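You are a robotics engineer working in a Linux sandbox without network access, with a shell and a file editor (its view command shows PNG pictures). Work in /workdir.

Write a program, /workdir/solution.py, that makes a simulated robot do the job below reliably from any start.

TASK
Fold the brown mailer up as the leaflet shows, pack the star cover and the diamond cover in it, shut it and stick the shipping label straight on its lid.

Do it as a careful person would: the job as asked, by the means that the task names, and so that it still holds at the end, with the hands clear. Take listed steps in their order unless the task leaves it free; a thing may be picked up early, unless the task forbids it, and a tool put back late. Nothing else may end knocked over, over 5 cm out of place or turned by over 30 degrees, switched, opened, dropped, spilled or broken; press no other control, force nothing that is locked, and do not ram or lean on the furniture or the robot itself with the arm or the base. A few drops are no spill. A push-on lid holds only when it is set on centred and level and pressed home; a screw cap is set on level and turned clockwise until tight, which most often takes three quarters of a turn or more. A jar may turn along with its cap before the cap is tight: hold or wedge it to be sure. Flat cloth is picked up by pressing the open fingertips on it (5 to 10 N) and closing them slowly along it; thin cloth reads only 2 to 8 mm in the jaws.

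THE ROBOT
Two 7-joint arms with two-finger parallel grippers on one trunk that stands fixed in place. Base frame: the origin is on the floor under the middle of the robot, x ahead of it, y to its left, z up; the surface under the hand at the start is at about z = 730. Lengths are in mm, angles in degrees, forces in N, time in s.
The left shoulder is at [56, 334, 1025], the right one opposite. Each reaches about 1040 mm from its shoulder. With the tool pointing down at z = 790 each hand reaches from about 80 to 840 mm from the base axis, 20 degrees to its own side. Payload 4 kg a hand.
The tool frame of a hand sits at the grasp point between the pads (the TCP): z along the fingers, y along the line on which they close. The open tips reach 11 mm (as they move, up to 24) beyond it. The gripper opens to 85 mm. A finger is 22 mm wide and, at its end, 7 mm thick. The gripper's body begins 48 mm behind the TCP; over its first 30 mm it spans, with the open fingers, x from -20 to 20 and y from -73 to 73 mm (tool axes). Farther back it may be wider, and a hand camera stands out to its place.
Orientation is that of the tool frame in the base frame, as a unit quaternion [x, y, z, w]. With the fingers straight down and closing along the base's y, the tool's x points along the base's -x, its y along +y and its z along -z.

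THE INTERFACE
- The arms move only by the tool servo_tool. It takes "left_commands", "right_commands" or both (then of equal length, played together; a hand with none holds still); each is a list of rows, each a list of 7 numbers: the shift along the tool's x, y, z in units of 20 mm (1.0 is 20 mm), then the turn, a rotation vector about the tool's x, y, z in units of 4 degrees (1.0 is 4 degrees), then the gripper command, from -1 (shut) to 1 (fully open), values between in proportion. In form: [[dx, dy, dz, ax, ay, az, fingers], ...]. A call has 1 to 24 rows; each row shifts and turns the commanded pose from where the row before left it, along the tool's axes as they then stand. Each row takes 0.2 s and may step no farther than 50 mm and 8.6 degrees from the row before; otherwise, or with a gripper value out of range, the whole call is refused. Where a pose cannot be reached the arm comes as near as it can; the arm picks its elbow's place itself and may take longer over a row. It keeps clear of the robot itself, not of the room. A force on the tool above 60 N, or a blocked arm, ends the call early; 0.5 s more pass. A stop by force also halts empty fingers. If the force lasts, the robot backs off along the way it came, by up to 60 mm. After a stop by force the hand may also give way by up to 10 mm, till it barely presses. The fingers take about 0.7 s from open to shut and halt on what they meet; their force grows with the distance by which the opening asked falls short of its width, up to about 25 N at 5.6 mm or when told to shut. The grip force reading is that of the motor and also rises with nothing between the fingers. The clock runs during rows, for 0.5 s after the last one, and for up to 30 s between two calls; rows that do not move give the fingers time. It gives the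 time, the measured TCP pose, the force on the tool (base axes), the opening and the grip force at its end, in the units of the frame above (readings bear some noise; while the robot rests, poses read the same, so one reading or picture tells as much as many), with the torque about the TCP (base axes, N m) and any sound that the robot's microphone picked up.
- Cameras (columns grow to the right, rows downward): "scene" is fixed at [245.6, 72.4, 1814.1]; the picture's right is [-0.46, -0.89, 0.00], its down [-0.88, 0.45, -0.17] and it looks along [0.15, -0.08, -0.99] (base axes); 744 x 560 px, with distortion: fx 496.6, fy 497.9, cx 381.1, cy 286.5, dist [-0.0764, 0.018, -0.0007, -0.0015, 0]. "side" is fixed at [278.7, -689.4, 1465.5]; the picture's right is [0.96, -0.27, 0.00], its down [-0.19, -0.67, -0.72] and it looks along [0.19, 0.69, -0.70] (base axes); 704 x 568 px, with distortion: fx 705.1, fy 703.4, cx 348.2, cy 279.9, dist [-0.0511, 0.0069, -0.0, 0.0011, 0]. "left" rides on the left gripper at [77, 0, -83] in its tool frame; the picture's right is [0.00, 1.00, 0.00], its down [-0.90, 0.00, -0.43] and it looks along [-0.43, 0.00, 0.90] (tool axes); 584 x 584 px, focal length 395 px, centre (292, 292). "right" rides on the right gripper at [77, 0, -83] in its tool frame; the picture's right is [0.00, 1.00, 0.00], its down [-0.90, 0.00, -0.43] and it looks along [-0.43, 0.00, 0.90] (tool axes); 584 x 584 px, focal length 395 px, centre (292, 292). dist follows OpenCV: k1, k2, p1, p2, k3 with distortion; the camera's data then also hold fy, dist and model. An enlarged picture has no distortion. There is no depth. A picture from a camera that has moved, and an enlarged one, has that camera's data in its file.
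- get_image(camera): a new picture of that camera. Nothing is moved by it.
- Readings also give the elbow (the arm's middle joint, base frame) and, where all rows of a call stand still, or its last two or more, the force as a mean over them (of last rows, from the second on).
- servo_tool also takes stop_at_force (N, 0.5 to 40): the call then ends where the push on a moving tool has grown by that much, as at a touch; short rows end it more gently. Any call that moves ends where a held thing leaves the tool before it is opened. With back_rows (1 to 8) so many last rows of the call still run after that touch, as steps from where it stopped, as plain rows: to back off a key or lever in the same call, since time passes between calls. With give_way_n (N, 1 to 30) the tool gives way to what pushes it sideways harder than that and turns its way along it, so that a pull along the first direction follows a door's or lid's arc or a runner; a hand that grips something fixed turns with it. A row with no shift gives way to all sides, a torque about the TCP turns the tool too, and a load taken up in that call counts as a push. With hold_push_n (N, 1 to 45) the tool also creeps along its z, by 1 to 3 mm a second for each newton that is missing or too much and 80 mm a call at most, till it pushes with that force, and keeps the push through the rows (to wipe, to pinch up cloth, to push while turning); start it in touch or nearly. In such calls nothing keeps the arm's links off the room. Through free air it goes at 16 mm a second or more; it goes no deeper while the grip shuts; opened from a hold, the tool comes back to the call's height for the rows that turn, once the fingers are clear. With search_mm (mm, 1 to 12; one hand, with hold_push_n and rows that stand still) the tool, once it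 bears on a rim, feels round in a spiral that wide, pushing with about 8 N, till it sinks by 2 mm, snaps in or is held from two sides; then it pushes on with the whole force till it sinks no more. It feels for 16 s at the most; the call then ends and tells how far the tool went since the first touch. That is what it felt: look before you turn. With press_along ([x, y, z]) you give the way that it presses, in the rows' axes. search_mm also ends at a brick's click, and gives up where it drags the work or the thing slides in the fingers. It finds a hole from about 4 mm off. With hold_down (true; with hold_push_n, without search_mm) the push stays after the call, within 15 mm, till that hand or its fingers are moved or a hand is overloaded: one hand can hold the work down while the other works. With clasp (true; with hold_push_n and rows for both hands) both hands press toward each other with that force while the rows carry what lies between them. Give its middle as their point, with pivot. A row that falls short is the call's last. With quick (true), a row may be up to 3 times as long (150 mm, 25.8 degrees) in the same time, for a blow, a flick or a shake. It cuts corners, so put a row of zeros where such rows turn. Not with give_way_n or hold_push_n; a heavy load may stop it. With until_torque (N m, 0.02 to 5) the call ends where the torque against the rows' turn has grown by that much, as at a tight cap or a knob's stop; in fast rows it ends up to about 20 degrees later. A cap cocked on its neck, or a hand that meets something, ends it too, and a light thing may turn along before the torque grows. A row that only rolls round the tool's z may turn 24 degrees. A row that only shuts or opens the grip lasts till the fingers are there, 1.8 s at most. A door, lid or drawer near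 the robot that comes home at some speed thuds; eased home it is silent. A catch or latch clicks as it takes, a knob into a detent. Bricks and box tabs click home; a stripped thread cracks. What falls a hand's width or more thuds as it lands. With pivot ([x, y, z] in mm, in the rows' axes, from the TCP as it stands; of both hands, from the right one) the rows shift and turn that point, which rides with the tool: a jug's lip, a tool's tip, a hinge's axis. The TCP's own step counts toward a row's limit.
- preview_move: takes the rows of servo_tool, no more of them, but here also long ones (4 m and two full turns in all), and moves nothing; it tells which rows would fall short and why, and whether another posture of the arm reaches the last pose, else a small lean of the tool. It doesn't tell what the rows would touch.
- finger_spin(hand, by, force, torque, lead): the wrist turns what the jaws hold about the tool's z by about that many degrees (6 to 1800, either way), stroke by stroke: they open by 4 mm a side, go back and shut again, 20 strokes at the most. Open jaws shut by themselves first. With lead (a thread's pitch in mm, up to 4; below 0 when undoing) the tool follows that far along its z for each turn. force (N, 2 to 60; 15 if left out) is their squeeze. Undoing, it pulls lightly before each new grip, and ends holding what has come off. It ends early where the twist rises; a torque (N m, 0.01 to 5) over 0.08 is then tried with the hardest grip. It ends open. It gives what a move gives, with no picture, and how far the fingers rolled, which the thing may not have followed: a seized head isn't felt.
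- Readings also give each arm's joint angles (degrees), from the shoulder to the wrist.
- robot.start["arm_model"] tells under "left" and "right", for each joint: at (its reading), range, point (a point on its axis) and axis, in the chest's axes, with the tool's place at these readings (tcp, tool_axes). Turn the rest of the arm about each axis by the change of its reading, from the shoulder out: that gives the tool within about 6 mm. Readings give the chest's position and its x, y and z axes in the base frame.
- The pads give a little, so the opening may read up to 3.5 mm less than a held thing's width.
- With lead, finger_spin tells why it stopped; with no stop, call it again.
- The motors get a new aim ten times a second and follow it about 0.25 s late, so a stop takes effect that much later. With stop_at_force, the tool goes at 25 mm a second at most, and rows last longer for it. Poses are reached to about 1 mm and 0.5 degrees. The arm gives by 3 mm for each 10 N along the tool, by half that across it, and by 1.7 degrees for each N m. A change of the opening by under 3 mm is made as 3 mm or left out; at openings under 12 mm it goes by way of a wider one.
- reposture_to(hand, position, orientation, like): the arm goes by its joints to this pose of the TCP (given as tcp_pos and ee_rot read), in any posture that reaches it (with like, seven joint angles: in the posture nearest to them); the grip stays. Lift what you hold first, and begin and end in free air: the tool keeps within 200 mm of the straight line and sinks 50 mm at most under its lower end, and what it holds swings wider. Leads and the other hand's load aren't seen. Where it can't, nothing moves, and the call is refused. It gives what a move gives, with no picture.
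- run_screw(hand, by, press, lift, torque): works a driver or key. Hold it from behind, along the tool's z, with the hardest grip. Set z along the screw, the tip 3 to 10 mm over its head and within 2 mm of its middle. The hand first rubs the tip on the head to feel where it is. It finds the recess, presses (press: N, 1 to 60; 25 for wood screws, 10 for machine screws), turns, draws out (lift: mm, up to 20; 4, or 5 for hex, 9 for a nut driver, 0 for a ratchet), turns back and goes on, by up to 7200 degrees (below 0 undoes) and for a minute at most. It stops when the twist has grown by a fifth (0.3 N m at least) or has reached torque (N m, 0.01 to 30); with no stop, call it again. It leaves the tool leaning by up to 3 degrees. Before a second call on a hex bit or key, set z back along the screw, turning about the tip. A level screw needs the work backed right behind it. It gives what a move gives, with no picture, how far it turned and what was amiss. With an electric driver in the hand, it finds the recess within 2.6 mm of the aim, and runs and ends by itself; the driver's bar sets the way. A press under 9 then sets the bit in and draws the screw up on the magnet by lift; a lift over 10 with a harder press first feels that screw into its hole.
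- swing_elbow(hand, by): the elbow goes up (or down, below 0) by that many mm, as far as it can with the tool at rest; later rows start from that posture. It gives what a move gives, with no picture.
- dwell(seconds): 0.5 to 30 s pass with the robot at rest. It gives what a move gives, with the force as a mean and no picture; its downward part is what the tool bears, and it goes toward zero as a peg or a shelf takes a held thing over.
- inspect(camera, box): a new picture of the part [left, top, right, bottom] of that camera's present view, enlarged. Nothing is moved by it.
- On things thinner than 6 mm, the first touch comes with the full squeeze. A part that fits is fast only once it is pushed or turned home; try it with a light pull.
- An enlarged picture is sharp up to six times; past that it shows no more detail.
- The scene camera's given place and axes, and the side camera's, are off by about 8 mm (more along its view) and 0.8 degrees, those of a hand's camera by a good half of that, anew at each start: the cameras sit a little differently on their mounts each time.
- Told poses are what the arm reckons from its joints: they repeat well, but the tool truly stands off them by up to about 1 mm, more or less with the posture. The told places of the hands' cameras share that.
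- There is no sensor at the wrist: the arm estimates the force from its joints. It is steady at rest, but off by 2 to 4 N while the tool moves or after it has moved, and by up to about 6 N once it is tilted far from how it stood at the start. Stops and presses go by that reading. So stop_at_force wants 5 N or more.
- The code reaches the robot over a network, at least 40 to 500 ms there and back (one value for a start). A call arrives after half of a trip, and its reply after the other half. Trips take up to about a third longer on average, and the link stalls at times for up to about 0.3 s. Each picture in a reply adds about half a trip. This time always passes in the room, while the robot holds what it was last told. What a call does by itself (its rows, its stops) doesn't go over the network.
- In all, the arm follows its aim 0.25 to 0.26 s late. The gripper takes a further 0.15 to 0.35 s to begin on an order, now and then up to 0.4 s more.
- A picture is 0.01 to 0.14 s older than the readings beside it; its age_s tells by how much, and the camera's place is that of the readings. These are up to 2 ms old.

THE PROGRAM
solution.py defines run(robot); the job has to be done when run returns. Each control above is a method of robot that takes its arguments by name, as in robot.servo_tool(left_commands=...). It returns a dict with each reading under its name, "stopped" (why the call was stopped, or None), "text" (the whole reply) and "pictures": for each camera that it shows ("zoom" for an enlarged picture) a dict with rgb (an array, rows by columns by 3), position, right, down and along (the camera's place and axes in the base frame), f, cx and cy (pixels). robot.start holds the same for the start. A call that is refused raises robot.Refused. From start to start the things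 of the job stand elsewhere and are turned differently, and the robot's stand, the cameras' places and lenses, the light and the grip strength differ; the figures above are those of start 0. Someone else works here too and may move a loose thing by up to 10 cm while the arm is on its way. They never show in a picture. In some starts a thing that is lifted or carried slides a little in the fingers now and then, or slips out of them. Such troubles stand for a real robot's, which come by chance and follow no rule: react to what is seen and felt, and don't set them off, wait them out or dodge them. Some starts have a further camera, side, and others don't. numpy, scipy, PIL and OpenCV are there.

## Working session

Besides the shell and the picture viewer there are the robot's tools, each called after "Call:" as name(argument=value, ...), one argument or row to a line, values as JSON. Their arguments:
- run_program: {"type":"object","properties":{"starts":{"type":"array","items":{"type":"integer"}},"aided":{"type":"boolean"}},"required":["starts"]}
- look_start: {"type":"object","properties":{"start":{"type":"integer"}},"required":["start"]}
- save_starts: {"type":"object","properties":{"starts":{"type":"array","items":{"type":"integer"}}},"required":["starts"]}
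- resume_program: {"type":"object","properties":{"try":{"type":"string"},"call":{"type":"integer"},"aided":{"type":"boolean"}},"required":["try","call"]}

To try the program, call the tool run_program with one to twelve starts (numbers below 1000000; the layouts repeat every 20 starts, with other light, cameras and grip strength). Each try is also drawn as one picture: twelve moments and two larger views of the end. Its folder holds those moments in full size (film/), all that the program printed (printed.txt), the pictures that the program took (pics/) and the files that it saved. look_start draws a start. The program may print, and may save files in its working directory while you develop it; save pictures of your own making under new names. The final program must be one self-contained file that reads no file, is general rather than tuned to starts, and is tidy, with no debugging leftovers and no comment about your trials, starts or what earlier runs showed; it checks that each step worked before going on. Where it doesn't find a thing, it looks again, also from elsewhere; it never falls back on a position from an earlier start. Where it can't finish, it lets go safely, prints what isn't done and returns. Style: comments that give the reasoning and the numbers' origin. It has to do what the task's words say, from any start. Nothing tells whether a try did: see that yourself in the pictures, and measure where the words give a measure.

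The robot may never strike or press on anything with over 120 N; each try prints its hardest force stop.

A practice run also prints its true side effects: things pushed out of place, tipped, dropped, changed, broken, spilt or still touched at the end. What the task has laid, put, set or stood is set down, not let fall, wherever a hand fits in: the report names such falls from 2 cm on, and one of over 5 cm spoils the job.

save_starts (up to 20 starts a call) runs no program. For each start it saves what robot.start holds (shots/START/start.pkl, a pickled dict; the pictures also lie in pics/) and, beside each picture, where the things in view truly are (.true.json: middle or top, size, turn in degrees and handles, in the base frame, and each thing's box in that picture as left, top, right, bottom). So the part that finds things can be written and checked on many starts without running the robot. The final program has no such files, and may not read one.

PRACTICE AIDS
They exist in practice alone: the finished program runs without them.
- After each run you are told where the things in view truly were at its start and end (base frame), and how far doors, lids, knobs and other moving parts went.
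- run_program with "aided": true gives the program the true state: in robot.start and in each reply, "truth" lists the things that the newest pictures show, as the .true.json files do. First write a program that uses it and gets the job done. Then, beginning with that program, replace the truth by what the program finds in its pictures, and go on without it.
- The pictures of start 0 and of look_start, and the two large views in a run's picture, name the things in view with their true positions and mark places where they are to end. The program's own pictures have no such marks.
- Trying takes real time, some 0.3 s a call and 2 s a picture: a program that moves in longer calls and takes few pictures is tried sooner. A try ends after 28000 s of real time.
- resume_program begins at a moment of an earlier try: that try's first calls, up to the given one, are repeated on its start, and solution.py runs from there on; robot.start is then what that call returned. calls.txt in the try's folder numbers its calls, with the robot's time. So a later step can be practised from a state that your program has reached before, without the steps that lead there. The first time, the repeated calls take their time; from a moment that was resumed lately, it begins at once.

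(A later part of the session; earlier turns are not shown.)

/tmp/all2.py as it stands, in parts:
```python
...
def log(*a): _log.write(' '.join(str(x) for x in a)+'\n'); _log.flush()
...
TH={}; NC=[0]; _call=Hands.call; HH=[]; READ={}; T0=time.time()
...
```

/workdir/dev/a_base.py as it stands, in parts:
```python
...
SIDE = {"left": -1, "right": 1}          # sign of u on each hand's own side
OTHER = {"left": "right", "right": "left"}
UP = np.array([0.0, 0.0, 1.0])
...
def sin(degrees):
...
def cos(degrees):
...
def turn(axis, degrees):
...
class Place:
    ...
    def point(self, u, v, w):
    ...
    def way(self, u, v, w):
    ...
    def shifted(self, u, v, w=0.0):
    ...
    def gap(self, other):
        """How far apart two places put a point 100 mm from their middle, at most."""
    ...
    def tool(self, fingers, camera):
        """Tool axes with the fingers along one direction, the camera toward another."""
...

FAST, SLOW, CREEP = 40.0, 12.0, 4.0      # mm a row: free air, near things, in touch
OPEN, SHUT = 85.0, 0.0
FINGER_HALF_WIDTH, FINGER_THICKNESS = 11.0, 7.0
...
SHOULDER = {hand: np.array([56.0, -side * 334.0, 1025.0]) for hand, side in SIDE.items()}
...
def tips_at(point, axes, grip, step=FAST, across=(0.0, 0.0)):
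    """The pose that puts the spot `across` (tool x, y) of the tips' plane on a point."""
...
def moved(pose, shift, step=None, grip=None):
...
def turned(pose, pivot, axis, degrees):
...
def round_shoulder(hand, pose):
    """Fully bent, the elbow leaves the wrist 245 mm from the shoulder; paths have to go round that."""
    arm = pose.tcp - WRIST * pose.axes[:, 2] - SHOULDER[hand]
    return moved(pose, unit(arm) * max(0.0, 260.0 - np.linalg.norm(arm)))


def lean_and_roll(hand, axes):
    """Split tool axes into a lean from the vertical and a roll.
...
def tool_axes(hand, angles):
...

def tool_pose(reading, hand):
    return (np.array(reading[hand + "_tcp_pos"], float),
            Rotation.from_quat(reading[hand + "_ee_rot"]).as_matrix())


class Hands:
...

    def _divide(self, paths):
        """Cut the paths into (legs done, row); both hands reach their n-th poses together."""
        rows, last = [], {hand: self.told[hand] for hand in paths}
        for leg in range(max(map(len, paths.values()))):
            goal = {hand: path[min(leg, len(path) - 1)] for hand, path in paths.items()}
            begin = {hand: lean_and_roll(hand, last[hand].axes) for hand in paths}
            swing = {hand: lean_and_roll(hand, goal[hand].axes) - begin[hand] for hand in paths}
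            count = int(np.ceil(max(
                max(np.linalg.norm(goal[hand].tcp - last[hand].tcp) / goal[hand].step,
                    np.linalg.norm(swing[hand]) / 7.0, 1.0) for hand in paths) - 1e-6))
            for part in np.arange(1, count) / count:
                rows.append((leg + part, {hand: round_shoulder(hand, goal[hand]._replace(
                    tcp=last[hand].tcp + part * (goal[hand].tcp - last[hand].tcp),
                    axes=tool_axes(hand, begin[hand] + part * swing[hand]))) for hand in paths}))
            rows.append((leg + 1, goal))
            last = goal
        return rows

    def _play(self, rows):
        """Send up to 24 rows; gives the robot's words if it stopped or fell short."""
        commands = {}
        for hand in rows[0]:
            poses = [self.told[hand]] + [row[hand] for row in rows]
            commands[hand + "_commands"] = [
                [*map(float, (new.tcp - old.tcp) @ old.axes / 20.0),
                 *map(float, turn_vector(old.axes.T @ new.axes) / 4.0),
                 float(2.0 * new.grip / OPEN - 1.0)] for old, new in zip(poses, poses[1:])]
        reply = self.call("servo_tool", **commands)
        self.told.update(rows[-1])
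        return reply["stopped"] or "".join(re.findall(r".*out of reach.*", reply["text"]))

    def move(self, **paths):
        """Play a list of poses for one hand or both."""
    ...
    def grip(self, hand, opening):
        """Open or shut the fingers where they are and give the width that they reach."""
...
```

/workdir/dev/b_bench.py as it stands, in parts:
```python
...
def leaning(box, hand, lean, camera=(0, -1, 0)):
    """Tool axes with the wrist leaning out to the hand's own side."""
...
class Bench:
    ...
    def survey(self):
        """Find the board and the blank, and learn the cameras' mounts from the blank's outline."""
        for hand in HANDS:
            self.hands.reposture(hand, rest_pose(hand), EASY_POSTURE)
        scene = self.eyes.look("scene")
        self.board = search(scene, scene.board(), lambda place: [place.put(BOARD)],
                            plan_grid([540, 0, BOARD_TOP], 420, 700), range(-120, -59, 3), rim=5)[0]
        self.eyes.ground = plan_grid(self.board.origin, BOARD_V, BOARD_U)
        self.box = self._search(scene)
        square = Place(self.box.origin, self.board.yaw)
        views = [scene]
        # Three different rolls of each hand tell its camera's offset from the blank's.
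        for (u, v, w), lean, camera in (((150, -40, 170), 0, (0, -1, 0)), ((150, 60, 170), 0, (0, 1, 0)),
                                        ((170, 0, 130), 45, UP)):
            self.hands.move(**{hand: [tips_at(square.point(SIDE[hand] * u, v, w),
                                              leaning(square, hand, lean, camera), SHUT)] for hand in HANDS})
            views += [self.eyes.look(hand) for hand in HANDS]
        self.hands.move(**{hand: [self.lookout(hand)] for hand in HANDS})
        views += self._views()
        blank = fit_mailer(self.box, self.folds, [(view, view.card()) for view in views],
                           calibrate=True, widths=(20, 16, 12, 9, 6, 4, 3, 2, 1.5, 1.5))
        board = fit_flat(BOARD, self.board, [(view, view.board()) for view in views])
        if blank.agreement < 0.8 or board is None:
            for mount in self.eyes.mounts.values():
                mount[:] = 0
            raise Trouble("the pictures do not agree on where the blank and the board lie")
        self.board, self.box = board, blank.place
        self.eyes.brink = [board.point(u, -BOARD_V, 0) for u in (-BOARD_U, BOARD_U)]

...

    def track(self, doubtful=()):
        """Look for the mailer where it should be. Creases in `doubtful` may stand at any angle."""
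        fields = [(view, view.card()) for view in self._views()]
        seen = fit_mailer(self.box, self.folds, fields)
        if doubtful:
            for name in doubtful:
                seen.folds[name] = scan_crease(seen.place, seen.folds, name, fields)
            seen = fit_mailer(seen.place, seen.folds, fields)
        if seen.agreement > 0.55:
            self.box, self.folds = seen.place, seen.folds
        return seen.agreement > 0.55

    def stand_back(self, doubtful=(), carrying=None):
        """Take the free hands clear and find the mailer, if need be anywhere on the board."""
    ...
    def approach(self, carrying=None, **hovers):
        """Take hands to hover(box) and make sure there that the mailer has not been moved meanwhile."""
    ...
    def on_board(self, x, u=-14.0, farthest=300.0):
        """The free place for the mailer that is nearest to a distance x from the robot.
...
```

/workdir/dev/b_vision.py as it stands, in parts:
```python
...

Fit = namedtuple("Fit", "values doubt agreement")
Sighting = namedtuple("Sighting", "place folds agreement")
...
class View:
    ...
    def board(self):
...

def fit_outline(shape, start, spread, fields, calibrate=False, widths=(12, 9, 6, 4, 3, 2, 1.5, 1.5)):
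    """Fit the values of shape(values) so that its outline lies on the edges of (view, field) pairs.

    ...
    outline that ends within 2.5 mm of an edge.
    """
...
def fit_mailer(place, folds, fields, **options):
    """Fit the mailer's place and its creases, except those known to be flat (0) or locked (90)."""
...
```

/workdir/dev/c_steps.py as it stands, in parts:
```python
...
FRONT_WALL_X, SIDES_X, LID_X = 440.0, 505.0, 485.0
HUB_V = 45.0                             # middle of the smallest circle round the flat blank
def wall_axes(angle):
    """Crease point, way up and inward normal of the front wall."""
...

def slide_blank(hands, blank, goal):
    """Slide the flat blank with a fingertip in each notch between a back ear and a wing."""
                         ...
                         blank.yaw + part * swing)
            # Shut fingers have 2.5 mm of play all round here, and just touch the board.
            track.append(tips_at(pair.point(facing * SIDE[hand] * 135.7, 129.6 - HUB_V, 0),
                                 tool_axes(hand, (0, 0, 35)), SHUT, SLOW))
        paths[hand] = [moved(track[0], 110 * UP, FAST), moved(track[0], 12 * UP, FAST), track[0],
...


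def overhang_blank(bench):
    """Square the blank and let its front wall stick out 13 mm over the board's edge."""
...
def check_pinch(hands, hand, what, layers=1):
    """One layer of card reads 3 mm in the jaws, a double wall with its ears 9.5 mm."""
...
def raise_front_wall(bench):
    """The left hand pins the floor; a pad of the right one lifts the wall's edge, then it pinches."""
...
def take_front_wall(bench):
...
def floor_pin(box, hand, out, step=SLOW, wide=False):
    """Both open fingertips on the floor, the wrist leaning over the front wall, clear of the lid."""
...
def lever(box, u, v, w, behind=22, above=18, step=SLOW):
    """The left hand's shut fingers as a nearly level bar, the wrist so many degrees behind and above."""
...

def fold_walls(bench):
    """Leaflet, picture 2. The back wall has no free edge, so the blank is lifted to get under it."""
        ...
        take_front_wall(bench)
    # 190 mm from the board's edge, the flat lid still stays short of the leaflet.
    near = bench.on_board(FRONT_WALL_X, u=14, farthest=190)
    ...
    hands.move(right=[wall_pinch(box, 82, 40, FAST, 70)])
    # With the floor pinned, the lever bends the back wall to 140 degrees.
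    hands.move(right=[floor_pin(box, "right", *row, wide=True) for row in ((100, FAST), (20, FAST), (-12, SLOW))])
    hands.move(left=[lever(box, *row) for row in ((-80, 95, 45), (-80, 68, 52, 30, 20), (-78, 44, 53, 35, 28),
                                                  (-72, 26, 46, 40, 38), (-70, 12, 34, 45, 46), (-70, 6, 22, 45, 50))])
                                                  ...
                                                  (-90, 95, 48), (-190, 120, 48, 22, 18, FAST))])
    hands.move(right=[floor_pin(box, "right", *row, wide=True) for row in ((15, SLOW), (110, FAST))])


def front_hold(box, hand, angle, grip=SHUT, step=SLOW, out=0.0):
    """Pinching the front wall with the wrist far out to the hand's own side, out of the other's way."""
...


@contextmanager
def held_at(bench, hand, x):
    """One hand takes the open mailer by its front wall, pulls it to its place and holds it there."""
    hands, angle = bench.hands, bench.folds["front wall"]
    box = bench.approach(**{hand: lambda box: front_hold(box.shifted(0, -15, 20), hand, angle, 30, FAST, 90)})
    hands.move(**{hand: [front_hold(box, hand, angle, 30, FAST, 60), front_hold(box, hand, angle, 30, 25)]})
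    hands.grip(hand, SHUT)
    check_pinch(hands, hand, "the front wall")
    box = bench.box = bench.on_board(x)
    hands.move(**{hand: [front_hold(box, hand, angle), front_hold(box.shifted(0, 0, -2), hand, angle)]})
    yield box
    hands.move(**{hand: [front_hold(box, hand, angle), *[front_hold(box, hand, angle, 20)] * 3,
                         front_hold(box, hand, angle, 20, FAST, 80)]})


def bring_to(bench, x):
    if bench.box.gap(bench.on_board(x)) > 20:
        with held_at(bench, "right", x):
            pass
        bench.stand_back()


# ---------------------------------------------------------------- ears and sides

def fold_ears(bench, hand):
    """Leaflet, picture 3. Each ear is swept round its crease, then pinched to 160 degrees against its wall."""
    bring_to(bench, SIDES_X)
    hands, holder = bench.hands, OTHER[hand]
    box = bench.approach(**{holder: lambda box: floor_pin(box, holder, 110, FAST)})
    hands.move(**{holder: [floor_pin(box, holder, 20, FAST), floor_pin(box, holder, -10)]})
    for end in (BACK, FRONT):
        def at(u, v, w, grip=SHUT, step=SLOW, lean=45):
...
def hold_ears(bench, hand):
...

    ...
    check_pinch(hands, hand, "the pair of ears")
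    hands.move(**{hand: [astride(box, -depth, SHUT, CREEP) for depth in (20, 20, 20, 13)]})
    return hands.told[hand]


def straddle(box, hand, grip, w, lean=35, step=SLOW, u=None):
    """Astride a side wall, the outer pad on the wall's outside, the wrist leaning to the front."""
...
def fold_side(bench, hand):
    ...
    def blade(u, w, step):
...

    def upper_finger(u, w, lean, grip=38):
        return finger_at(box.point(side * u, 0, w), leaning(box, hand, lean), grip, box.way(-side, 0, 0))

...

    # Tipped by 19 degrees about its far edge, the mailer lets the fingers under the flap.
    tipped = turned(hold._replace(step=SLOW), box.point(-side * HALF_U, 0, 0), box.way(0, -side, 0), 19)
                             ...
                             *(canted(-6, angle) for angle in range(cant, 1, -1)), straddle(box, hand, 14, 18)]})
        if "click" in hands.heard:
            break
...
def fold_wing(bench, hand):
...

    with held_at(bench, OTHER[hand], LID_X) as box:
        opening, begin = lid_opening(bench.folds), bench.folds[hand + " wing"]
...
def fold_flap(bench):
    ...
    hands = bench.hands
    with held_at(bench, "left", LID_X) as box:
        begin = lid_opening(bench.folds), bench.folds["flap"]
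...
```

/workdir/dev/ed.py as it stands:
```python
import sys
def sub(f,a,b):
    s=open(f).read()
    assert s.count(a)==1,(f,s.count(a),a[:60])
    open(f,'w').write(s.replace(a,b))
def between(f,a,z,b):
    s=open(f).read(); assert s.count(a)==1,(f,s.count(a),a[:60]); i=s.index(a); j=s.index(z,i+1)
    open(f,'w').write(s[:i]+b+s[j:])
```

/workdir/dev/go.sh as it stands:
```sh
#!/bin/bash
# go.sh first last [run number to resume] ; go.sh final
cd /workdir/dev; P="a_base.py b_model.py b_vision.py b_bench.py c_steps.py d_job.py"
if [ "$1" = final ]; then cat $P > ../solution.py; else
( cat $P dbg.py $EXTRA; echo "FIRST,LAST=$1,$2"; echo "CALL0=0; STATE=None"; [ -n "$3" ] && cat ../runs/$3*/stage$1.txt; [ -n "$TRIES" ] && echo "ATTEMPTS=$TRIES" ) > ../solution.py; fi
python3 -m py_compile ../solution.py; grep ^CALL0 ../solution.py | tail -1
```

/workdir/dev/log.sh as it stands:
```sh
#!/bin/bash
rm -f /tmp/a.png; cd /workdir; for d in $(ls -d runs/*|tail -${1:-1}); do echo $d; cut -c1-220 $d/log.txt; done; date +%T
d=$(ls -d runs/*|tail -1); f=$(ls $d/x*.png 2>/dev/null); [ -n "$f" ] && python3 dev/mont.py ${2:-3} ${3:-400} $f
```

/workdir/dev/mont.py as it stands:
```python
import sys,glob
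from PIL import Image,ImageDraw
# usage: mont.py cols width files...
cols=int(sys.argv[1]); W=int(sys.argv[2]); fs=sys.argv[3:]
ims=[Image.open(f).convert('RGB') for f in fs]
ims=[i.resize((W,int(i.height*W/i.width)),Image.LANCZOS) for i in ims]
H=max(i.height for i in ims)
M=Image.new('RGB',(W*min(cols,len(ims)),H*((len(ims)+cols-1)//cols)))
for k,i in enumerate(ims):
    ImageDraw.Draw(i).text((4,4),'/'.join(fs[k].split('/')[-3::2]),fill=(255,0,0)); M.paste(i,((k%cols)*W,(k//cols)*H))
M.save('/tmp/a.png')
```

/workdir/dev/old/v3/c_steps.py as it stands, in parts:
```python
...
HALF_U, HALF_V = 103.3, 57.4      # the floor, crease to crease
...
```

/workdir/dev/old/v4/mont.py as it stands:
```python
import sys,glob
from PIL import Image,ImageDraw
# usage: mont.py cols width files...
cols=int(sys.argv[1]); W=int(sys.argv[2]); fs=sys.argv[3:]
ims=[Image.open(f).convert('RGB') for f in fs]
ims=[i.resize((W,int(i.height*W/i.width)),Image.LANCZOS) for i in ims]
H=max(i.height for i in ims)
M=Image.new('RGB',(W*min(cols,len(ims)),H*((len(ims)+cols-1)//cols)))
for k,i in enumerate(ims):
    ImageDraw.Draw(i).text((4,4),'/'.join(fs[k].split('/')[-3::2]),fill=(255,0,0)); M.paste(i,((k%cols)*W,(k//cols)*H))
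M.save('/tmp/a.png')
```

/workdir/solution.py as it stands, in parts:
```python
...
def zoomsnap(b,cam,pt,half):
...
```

```bash
cd /workdir/dev; ./log.sh 1 3 450
```

```text
runs/049_start12
[114 223s] x:7 l:d0,0,0 F-5,0,11 w2.7 r:d-2,0,-1 F-3,0,1 w9.2 lbe=90 lfe=90 low=6 rbe=90 rfe=90 riw=116 row=90 rwt=64 M=(511,88,741)-90 S=(425,364,748)-90 D=(425,454,748)-90 L=(419,-261,814)-90 B=(480,74,734)-90 
     0 [-0.12, -0.17, 0.25] 38.6 90.2 63.9 115.9 0,0,0
[115 224s] x:9 l:d1,0,0 F-3,2,10 w3.2 r:d-1,2,6 F-6,-5,6 w12.1 M=(512,88,744)-90t2 
     (17, 10, 0) [1.98, -0.29, 0.78] 38.7 90.4 64.5 115.3 4,0,1
[116 225s] x:9 l:d1,0,0 F-3,0,13 w2.7 r:d-1,-1,1 F-5,-5,0 w16.0 M=(511,88,741)-90 
     (17, 10) [0.71, -0.18, 0.78] 9.3 90.4 64.3 115.5 1,0,1
[117 226s] x:9 l:d1,0,0 F-3,0,11 w2.7 r:d-1,-1,7 F-8,-8,11 w16.3 M=(511,88,740)-90 
     (10, 10) [0.69, 0.0, 0.86] 10.5 90.4 64.3 115.5 1,0,1
[118 227s] x:9 l:d1,0,0 F-3,0,11 w2.7 r:d-1,-1,13 F-11,-10,23 w16.3  
     (3, 10) [0.65, 0.0, 0.89] 10.8 90.4 64.3 115.5 1,0,1
[119 228s] x:9 l:d1,0,0 F-2,0,10 w2.7 r:d-1,-1,20 F-14,-12,35 w16.8  
     (-5, 10) [0.62, 0.03, 0.83] 11.8 90.4 64.5 115.3 1,0,1
[123 229s] x:9 l:d1,0,0 F-2,0,10 w2.7 r:d-1,-1,21 F-14,-12,38 w16.3  
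     (-6, 8) [0.16, 0.43, 0.53] 10.6 90.4 64.6 115.2 0,0,0
[124 230s] x:9 l:d1,0,0 F-2,0,10 w2.7 r:d-1,0,21 F-13,-10,38 w16.0  
     (-6, 6) [0.12, 0.34, 0.39] 10.7 90.4 63.4 114.8 0,1,0
[125 231s] x:9 l:d1,0,0 F-2,0,10 w2.7 r:d-1,1,21 F-12,-10,38 w15.6 riw=114 rwt=62 
     (-6, 4) [0.06, 0.56, 0.28] 9.3 90.4 62.5 114.1 0,1,0
23:53:43
```

```bash
cd /workdir/dev; cat > x1.py <<'E'
def x(b):
    H=b.hands; hand='right'; box=b.box; side=1
    def T(t): log('    ',t,H.reading['right_wrist_torque'],H.reading['left_gripper_force'],H.reading['right_gripper_force'],*[TH['right '+n]['now'] for n in('outer wall','wall top','inner wall')],'ears',*[TH[f'left {n} ear']['centre'][2] for n in('front','back')],TH.get('front wall',{}).get('now'))
    def canted(w, angle, grip=14):
        pose = straddle(box, hand, grip, 13, step=CREEP)
        return moved(turned(pose, box.point(side * 100, 0, 30), box.way(0, -side, 0), angle), (w - 13) * UP)
    def astride(height, grip):
        return tips_at(box.point(-100, 7, 22 + height), box.tool((0, sin(30), -cos(30)), (0, -1, 0)), SHUT, CREEP)._replace(grip=grip)
    H.told['right']=straddle(box,hand,30,17); H.told['left']=astride(-13,0)
    for d in(20,25,30,13):
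        H.move(left=[astride(-d,0)]*2); T(d)
    H.move(right=[straddle(box, hand, grip, 18) for grip in (25, 20, 15, SHUT, SHUT, SHUT)]); T(0)
    for r in ((17,10,0),(17,10),(10,10),(3,10),(-5,10),(-6,8),(-6,6),(-6,4)):
        H.move(right=[canted(*r)]); T(r)
        if r==(-5,10): zoomsnap(b,'side',box.point(100,0,50),90)
    H.grip('left',1.0); T('light')
E
./gx.sh x1.py 048_start12 4 112
```

```text
(no output)
```

Call:
resume_program(
  try="048_start12",
  call=112,
  aided=true,
)

```text
start 12: the program ran to its end; ended at 237 s after 17 calls; force stops 0; side effects: po box left front ear is still touched; po box left back ear is still touched; po box right side is still touched; po box right roll is still touched; po box right inner is still touched; picture: runs/050_start12/film.png
truly, at the start (base frame, mm): brown mailer middle [395.0, 74.0, 740.0], turned -90.0 degrees; star cover middle [425.0, 364.0, 748.0], turned -90.0 degrees; brown mailer inside top [399.0, 74.0, 742.0], turned -90.0 degrees; diamond cover middle [425.0, 454.0, 748.0], turned -90.0 degrees; shipping label middle [418.0, -261.0, 814.0], turned -90.0 degrees; brown mailer right back ear middle [482.0, -51.0, 740.0], turned to 0.0 degrees (shut 90.0, open 0.0); brown mailer right outer wall middle [394.0, -61.0, 740.0], turned to -0.0 degrees (shut 90.0, open 0.0); brown mailer right wall top middle [394.0, -96.0, 740.0], turned to 0.0 degrees (shut 90.0, open 0.0); brown mailer right inner wall middle [394.0, -130.0, 740.0], turned to 0.0 degrees (shut 90.0, open 0.0); brown mailer right lid wing middle [571.0, -41.0, 740.0], turned to 0.0 degrees (shut 90.0, open 0.0); brown mailer back wall middle [484.0, 74.0, 740.0], turned to -0.0 degrees (shut 90.0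, open 0.0); white work board middle [480.0, 74.0, 734.0], turned -90.0 degrees; brown mailer right front ear middle [307.0, -51.0, 740.0], turned to -0.0 degrees (shut 90.0, open 0.0); label feeder middle [455.0, -261.0, 776.0], turned -90.0 degrees; brown mailer lid middle [571.0, 74.0, 740.0], turned to -0.0 degrees (shut 90.0, open 0.0); brown mailer front wall middle [306.0, 74.0, 740.0], turned to 0.0 degrees (shut 90.0, open 0.0)
truly, at the end (base frame, mm): brown mailer middle [511.0, 89.0, 740.0], turned -90.0 degrees; star cover middle [425.0, 364.0, 748.0], turned -90.0 degrees; brown mailer inside top [515.0, 89.0, 742.0], turned -90.0 degrees; diamond cover middle [425.0, 454.0, 748.0], turned -90.0 degrees; shipping label middle [419.0, -261.0, 814.0], turned -90.0 degrees; brown mailer right inner wall middle [511.0, -6.0, 776.0], turned to 114.6 degrees (shut 90.0, open 0.0); brown mailer right outer wall middle [511.0, -14.0, 772.0], turned to 90.4 degrees (shut 90.0, open 0.0); brown mailer right front ear middle [480.0, -11.0, 770.0], turned to 90.0 degrees (shut 90.0, open 0.0); brown mailer left front ear middle [480.0, 189.0, 770.0], turned to 90.0 degrees (shut 90.0, open 0.0); brown mailer right wall top middle [511.0, -11.0, 805.0], turned to 61.7 degrees (shut 90.0, open 0.0); brown mailer left back ear middle [543.0, 189.0, 770.0], turned to 90.0 degrees (shut 90.0, open 0.0); brown mailer right back ear middle [542.0, -11.0, 770.0], turned to 90.0 degrees (shut 90.0, open 0.0); brown mailer left outer wall middle [511.0, 224.0, 744.0], turned to 5.8 degrees (shut 90.0, open 0.0); brown mailer left wall top middle [512.0, 258.0, 747.0], turned to 0.9 degrees (shut 90.0, open 0.0); white work board middle [480.0, 74.0, 734.0], turned -90.0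 degrees; brown mailer left inner wall middle [512.0, 292.0, 752.0], turned to 0.8 degrees (shut 90.0, open 0.0)
truly, parts that move: brown mailer right back ear turns from 90 (shut) to 0 (open) degrees: 0 at the start, 0 to 90 on the way, 90 at the end; brown mailer right outer wall turns from 90 (shut) to 0 (open) degrees: -0 at the start, -0 to 90.4 on the way, 90.4 at the end; brown mailer right wall top turns from 90 (shut) to 0 (open) degrees: 0 at the start, 0 to 64.5 on the way, 61.7 at the end; brown mailer right inner wall turns from 90 (shut) to 0 (open) degrees: 0 at the start, 0 to 116.5 on the way, 114.6 at the end; brown mailer right lid wing turns from 90 (shut) to 0 (open) degrees: 0 at the start, 0 to 0 on the way, 0 at the end; brown mailer back wall turns from 90 (shut) to 0 (open) degrees: -0 at the start, -0 to -0 on the way, -0 at the end; brown mailer right front ear turns from 90 (shut) to 0 (open) degrees: -0 at the start, -0 to 90 on the way, 90 at the end; brown mailer lid turns from 90 (shut) to 0 (open) degrees: -0 at the start, -0 to -0 on the way, -0 at the end
```

```bash
cd /workdir/dev; ./log.sh 1 1 600
```

```text
runs/050_start12
[114 222s] x:10 l:d3,0,13 F-8,0,26 w3.2 lbe=90 lfe=90 low=6 rbe=90 rfe=90 riw=97 row=90 rwt=63 M=(511,88,740)-90 S=(425,364,748)-90 D=(425,454,748)-90 L=(419,-261,814)-90 B=(480,74,734)-90 
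     20 [-0.04, -0.32, 0.31] 33.7 1.8 90.4 63.4 97.2 ears 772.0 770.0 None
[115 224s] x:10 l:d3,0,17 F-11,1,35 w3.2  
     25 [-0.04, -0.3, 0.31] 34.4 1.0 90.4 63.4 97.2 ears 771.0 770.0 None
[116 225s] x:10 l:d4,0,19 F-11,1,40 w3.2  
     30 [-0.04, -0.32, 0.31] 33.5 1.2 90.4 63.4 97.3 ears 770.0 770.0 None
[117 226s] x:10 l:d5,0,2 F-3,0,4 w2.7  
     13 [-0.04, -0.31, 0.32] 33.7 1.1 90.4 63.4 97.4 ears 770.0 770.0 None
[118 228s] x:11 r:d-1,0,-1 F-2,-2,1 w9.2 riw=116 M=(511,88,741)-90 
     0 [0.01, -0.18, 0.32] 33.6 37.6 90.3 63.3 116.5 ears 770.0 770.0 None
[119 229s] x:13 r:d-1,2,6 F-5,-6,7 w12.1 M=(511,88,744)-90t2 
     (17, 10, 0) [2.28, -0.52, 0.64] 33.8 38.0 90.4 64.4 115.4 ears 770.0 770.0 None
[120 230s] x:13 r:d-2,0,0 F-6,-7,0 w16.3 M=(511,89,741)-90 
     (17, 10) [0.83, -0.64, 0.73] 33.6 6.3 90.4 63.5 116.3 ears 770.0 770.0 None
[121 232s] x:13 r:d-1,0,7 F-7,-8,10 w16.3 M=(511,89,740)-90 
     (10, 10) [0.9, -0.57, 0.82] 33.8 8.6 90.4 63.3 116.4 ears 770.0 770.0 None
[122 232s] x:13 r:d-1,0,13 F-9,-11,22 w16.3  
     (3, 10) [0.82, -0.07, 0.86] 33.3 8.7 90.4 63.4 116.4 ears 770.0 770.0 None
[123 233s] x:13 r:d-1,0,20 F-14,-14,36 w16.8  
     (-5, 10) [0.76, 0.23, 0.84] 33.8 10.0 90.4 64.4 115.4 ears 770.0 770.0 None
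[126 234s] x:13 r:d-1,0,21 F-13,-12,38 w16.3  
     (-6, 8) [0.3, 0.57, 0.57] 34.1 9.4 90.4 64.2 115.4 ears 770.0 770.0 91.2
[127 235s] x:13 r:d-1,1,21 F-12,-11,37 w16.3  
     (-6, 6) [0.16, 0.44, 0.32] 34.0 10.3 90.4 62.9 114.8 ears 770.0 770.0 91.2
[128 236s] x:13 r:d-1,2,21 F-10,-11,38 w16.3 rwt=61 
     (-6, 4) [0.15, 1.19, 0.51] 33.8 10.2 90.4 61.4 114.6 ears 770.0 770.0 91.2
[129 237s] x:15 l:d5,1,2 F1,-1,2 w2.7 r:d-1,2,21 F-10,-10,37 w16.0  
     light [0.18, 0.76, 0.31] 33.8 8.9 90.4 61.6 114.6 ears 770.0 770.0 91.2
23:56:31
```

View /tmp/a.png

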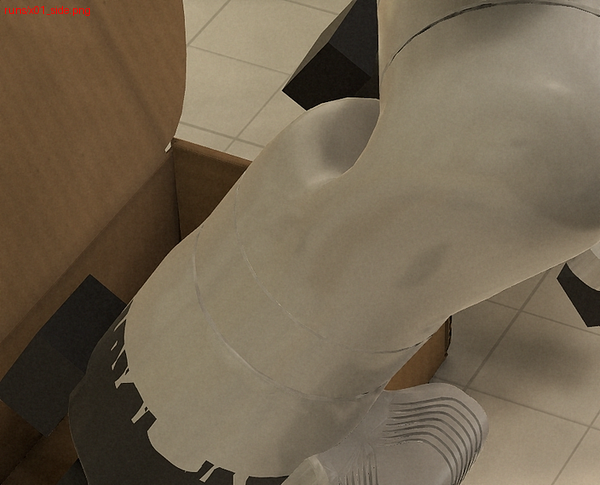

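```bash
cd /workdir/dev; python3 - <<'E'
from ed import *
sub('a_base.py','''            for part in np.arange(1, count) / count:
                rows.append(''','''            for part in np.arange(1, count) / count:
                rows.append(''')
sub('a_base.py','FAST, SLOW, CREEP = 40.0, 12.0, 4.0 ','FAST, SLOW, CREEP = 40.0, 12.0, 4.0 ')
between('a_base.py','    def _divide(','    def _play(','''    def _divide(self, paths):
        """Cut the paths into (legs done, row); both hands reach their n-th poses together."""
        rows, last = [], self.told
        for leg in range(max(map(len, paths.values()))):
            goal = {hand: path[min(leg, len(path) - 1)] for hand, path in paths.items()}
            count = max(rows_needed(hand, last[hand], goal[hand]) for hand in paths)
            rows += [(leg + part, {hand: on_the_way(hand, last[hand], goal[hand], part) for hand in paths})
                     for part in np.arange(1, count + 1) / count]
            last = goal
        return rows

''')
sub('a_base.py','260.0 - np.linalg.norm(arm)','252.0 - np.linalg.norm(arm)')
sub('a_base.py','''def tool_pose(reading''','''def on_the_way(hand, begin, end, part):
    """The pose at that part of the way from one pose to another."""
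    angles = (1 - part) * lean_and_roll(hand, begin.axes) + part * lean_and_roll(hand, end.axes)
    return round_shoulder(hand, end._replace(tcp=(1 - part) * begin.tcp + part * end.tcp,
                                             axes=tool_axes(hand, angles)))


def rows_needed(hand, begin, end):
    """Enough rows that none is longer than the goal's step or turns by more than 7 degrees."""
    track = [on_the_way(hand, begin, end, part).tcp for part in np.linspace(0, 1, 11)]
    length = 10 * np.linalg.norm(np.diff(track, axis=0), axis=1).max()
    swing = np.linalg.norm(lean_and_roll(hand, end.axes) - lean_and_roll(hand, begin.axes))
    return int(np.ceil(max(length / end.step, swing / 7.0, 1.0) - 1e-6))


def tool_pose(reading''')
sub('c_steps.py','''def slide_blank(''','''def touching(hand, spot):
    """Shut fingers stood on a spot; more than 680 mm from its shoulder, the hand has to lean."""
    away = (spot - SHOULDER[hand]) * [1, 1, 0]
    axes = turn(np.cross(away, UP), max(0.0, np.linalg.norm(away) - 680) / 5.5) @ tool_axes(hand, (0, 0, 35))
    lowest_corner = abs(axes[2, :2]) @ [FINGER_HALF_WIDTH, FINGER_THICKNESS]
    return tips_at(spot + lowest_corner * UP, axes, SHUT, SLOW)


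def slide_blank(''')
sub('c_steps.py','''            # Shut fingers have 2.5 mm of play all round here, and just touch the board.
            track.append(tips_at(pair.point(facing * SIDE[hand] * 135.7, 129.6 - HUB_V, 0),
                                 tool_axes(hand, (0, 0, 35)), SHUT, SLOW))''','''            # Here the fingers have 2.5 mm of play all round. They bear on the board with 2 N.
            track.append(touching(hand, pair.point(facing * SIDE[hand] * 135.7, 129.6 - HUB_V, -1)))''')
# walls: split, look again before the second push
between('c_steps.py','def fold_walls(','    # 190 mm from','''def get_under_back_wall(bench):
    """Bend the front wall, then lift the blank by it: the back wall has no free edge to take."""
    hands = bench.hands
''')
between('c_steps.py','''    # With the floor pinned, the lever''','''    hands.move(left=[lever(box, *row) for row in ((-80, 95, 45)''','''    bench.folds["back wall"] = max(bench.folds["back wall"], 37)


def fold_walls(bench):
    """Leaflet, picture 2."""
    hands, folds = bench.hands, bench.folds
    if folds["front wall"] < 50:
        overhang_blank(bench)
        raise_front_wall(bench)
        get_under_back_wall(bench)
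    elif folds["front wall"] < 76 or folds["back wall"] < 60:
        take_front_wall(bench)
        get_under_back_wall(bench)
    else:
        box = bench.approach(left=lambda box: lever(box, -190, 120, 120, step=FAST))
        hands.move(left=[lever(box, -190, 120, 48, step=FAST), lever(box, -90, 100, 45, step=25)])
    hands.move(right=[floor_pin(bench.box, "right", *row, wide=True) for row in ((100, FAST), (20, FAST), (-12, SLOW))])
    # The blank may have slid in the fingers. With its floor pinned, the lever bends the back wall to 145 degrees.
    pinned = bench.box
    bench.track(widths=WIDE_FIT)
    box = bench.box
''')
sub('c_steps.py','''floor_pin(box, "right", *row, wide=True) for row in ((15, SLOW), (110, FAST))''','''floor_pin(pinned, "right", *row, wide=True) for row in ((15, SLOW), (110, FAST))''')
sub('b_vision.py','calibrate=False, widths=(12, 9, 6, 4, 3, 2, 1.5, 1.5)):','calibrate=False, widths=NEAR_FIT):')
sub('b_vision.py','''Fit = namedtuple(''','''# Tolerances (mm) of a fit's rounds, for a first guess that is good to about 15 or 30 mm.
NEAR_FIT = (12, 9, 6, 4, 3, 2, 1.5, 1.5)
WIDE_FIT = (20, 16, *NEAR_FIT)

Fit = namedtuple(''')
sub('b_bench.py','''                           calibrate=True, widths=(20, 16, 12, 9, 6, 4, 3, 2, 1.5, 1.5))''','''                           calibrate=True, widths=WIDE_FIT)''')
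sub('b_bench.py','def track(self, doubtful=()):','def track(self, doubtful=(), widths=NEAR_FIT):')
sub('b_bench.py','seen = fit_mailer(self.box, self.folds, fields)','seen = fit_mailer(self.box, self.folds, fields, widths=widths)')
between('c_steps.py','def front_hold(','# ---------------------------------------------------------------- ears','''@contextmanager
def held_at(bench, hand, x, lean=50):
    """One hand takes the open mailer by its front wall, pulls it to its place and holds it there.

    Its wrist leans out to its own side, out of the other hand's way.
    """
    def hold(box, grip=SHUT, step=SLOW, out=0.0):
        crease, up, _ = wall_axes(bench.folds["front wall"])
        wrist = cos(lean) * up + [SIDE[hand] * sin(lean), 0, 0]
        return tips_at(box.point(*(crease + [SIDE[hand] * 30, 0, 0] + 43 * up + out * wrist)),
                       box.tool(-wrist, up), grip, step)

    hands = bench.hands
    box = bench.approach(**{hand: lambda box: hold(box.shifted(0, -15, 20), 30, FAST, 90)})
    hands.move(**{hand: [hold(box, 30, FAST, 60), hold(box, 30, 25)]})
    hands.grip(hand, SHUT)
    check_pinch(hands, hand, "the front wall")
    box = bench.box = bench.on_board(x)
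    hands.move(**{hand: [hold(box), hold(box.shifted(0, 0, -2))]})
    yield box
    hands.move(**{hand: [hold(box), *[hold(box, 20)] * 3, hold(box, 20, FAST, 80)]})


def bring_to(bench, x, slack=20):
    if bench.box.gap(bench.on_board(x)) > slack:
        with held_at(bench, "right", x, lean=15):
            pass
        bench.stand_back()


''')
sub('c_steps.py','''    with held_at(bench, OTHER[hand], LID_X) as box:''','''    bring_to(bench, LID_X, slack=45)
    with held_at(bench, OTHER[hand], LID_X) as box:''')
sub('c_steps.py','''    with held_at(bench, "left", LID_X) as box:''','''    bring_to(bench, LID_X, slack=45)
    with held_at(bench, "left", LID_X) as box:''')
sub('c_steps.py','''    hands.move(**{hand: [astride(box, -depth, SHUT, CREEP) for depth in (20, 20, 20, 13)]})''','''    # The ears have to turn between the pads, which takes up to 35 N.
    hands.move(**{hand: [astride(box, -depth, SHUT, CREEP) for depth in (26, 26, 26, 13)]})''')
between('c_steps.py','''    # Tipped by 19 degrees about''','''        if "click" in hands.heard''','''    if bench.folds[hand + " outer wall"] < 30:
        # Tipped by 19 degrees about its far edge, the mailer lets the fingers under the flap.
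        tipped = turned(hold._replace(step=SLOW), box.point(-side * HALF_U, 0, 0), box.way(0, -side, 0), 19)
        hands.move(**{holder: [tipped], hand: [blade(268, 105, FAST)]})
        hands.move(**{hand: [blade(236, 50, 25), blade(208, 50, SLOW)]})
        hands.move(**{holder: [pressed._replace(step=SLOW)], hand: [blade(175, 70, SLOW)]})
        check_pinch(hands, holder, "the mailer", layers=3 if other_side_done else 1)
        rise = [tips_at(box.point(side * 150, 0, 82), leaning(box, hand, 40), SHUT, SLOW),
                upper_finger(135, 92), upper_finger(105, 95), upper_finger(84, 90)]
    else:
        # A flap that was rolled before and sprang back stands low and hooked.
        rise = [upper_finger(160, 110), upper_finger(140, 66), upper_finger(105, 76), upper_finger(84, 80)]
    hands.move(**{hand: [*rise, upper_finger(70, 76, 30, 42), upper_finger(64, 60, 12, 42)]})
    if not other_side_done:
        # The ears are covered now. Let the walls spring back, or the roll will land on their edges.
        hands.move(**{holder: [*[pressed._replace(grip=16)] * 4, moved(pressed, -7 * UP, grip=16)]})
    hands.heard = ""
    # The jaws stay wide on the way down, or the inner wall's foot wedges on the floor.
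    hands.move(**{hand: [straddle(box, hand, *row, step=6) for row in (
        (42, 51, 6), (37, 49, 12), (32, 46, 18), (27, 44, 24), (23, 42, 30), (27, 34), (30, 27), (30, 18))]})
    for cant in (10, 13, 7):
        # A squeeze brings the tabs over their slots, but holds the wall too fast.
        # Canted jaws bear on its foot alone and ease off as they are righted,
        # while the palm presses on its top with 40 N.
        hands.move(**{hand: [straddle(box, hand, grip, 18) for grip in (25, 20, 15, SHUT, SHUT, SHUT)]})
        hands.move(**{hand: [canted(17, cant), canted(-5, cant), *(canted(-6, angle) for angle in range(cant, 0, -1)),
                             *(canted(w, 0, 17.5) for w in (-7, -8, -8.5, -9))]})
        hands.move(**{hand: [straddle(box, hand, 17.5, 18)]})
''')
sub('c_steps.py','def upper_finger(u, w, lean, grip=38):','def upper_finger(u, w, lean=40, grip=38):')
E
TRIES=1 ./go.sh 4 6 048_start12; (timeout 280 python3 t.py 5 0 2 2>&1 | tail -3 & timeout 280 python3 t.py 2 0 7 2>&1 | tail -3; wait); grep -E 'slide|PRINT|!|---' /tmp/mlog5.txt | cut -c1-200;  grep -E 'slide|PRINT|!|---' /tmp/mlog2.txt | cut -c1-200; ./mw.sh 2 5
```

```text
CALL0=100
The mailer is folded, packed, shut and labelled.
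The mailer is folded, packed, shut and labelled.
--- step 1 ends at call 21, real 7s q -45,75,-76,96,16,43,78 -61,74,-68,78,8,72,99
[23 30s] slide_blank:15 l:d0,0,0 F0,0,0 w0.0 r:d0,0,0 F0,0,0 w0.0 M=(534,-94,740)-169 
[29 42s] slide_blank:15 l:d0,0,0 F0,0,0 w0.0 r:d0,0,0 F0,0,0 w0.0 M=(492,-107,740)-124 
[35 52s] slide_blank:15 l:d0,0,0 F0,0,0 w0.0 r:d0,0,0 F0,0,0 w0.0 M=(474,-137,740)-94 
[41 62s] slide_blank:15 l:d0,0,0 F0,0,0 w0.0 r:d0,0,0 F0,0,0 w0.0 M=(420,-145,740)-90 
--- step 2 ends at call 74, real 41s q -45,69,-71,105,7,34,84 -66,72,-67,86,6,70,102
PRINT The mailer is folded, packed, shut and labelled.
--- step 1 ends at call 21, real 7s q -77,64,-70,124,4,43,101 -75,64,-72,126,4,40,98
[23 26s] slide_blank:15 l:d0,0,0 F0,0,0 w0.0 r:d0,0,0 F0,0,0 w0.0 M=(318,11,740)-90 
--- step 2 ends at call 56, real 32s q -71,63,-66,115,-1,48,105 -67,70,-74,120,12,38,87
--- step 3 ends at call 84, real 42s q -59,67,-65,96,0,55,100 -57,72,-74,100,12,48,87
--- step 4 ends at call 100, real 50s q -58,66,-63,96,-2,55,103 -57,74,-75,100,14,49,85
  ! 115 heard: click, click
--- step 5 ends at call 123, real 60s q -59,68,-66,95,1,56,100 -58,79,-82,99,24,52,76
  ! 136 heard: click, click
--- step 6 ends at call 145, real 68s q -62,75,-76,95,15,57,87 -57,74,-76,99,15,50,83
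--- step 7 ends at call 168, real 77s q -65,83,-86,100,28,59,75 -60,75,-78,104,17,48,82
PRINT The mailer is folded, packed, shut and labelled.
## 2
[23 slide_blank:15  Lfin+/board:3 Lpad+/board:11 Lpad-/board:8 Rfin-/board:32
PRINT The mailer is folded, packed, shut and labelled.
## 5
[23 slide_blank:15  Lfin+/board:25 Lfin-/board:4 Lpad+/board:14 Lpad-/board:17 Rfin+/board:9 Rpad+/board:17 Rpad-/board:15
[29 slide_blank:15  Lfin+/board:21 Rfin+/board:11 Rfin-/board:14 Rpad+/board:15 Rpad-/board:17
[35 slide_blank:15  Lfin+/board:20 Rfin+/board:6 Rfin-/board:0 Rpad+/board:16 Rpad-/board:15
[41 slide_blank:15  Lfin+/board:4 Rfin-/board:5 Rpad+/board:5 Rpad-/board:9
PRINT The mailer is folded, packed, shut and labelled.
```

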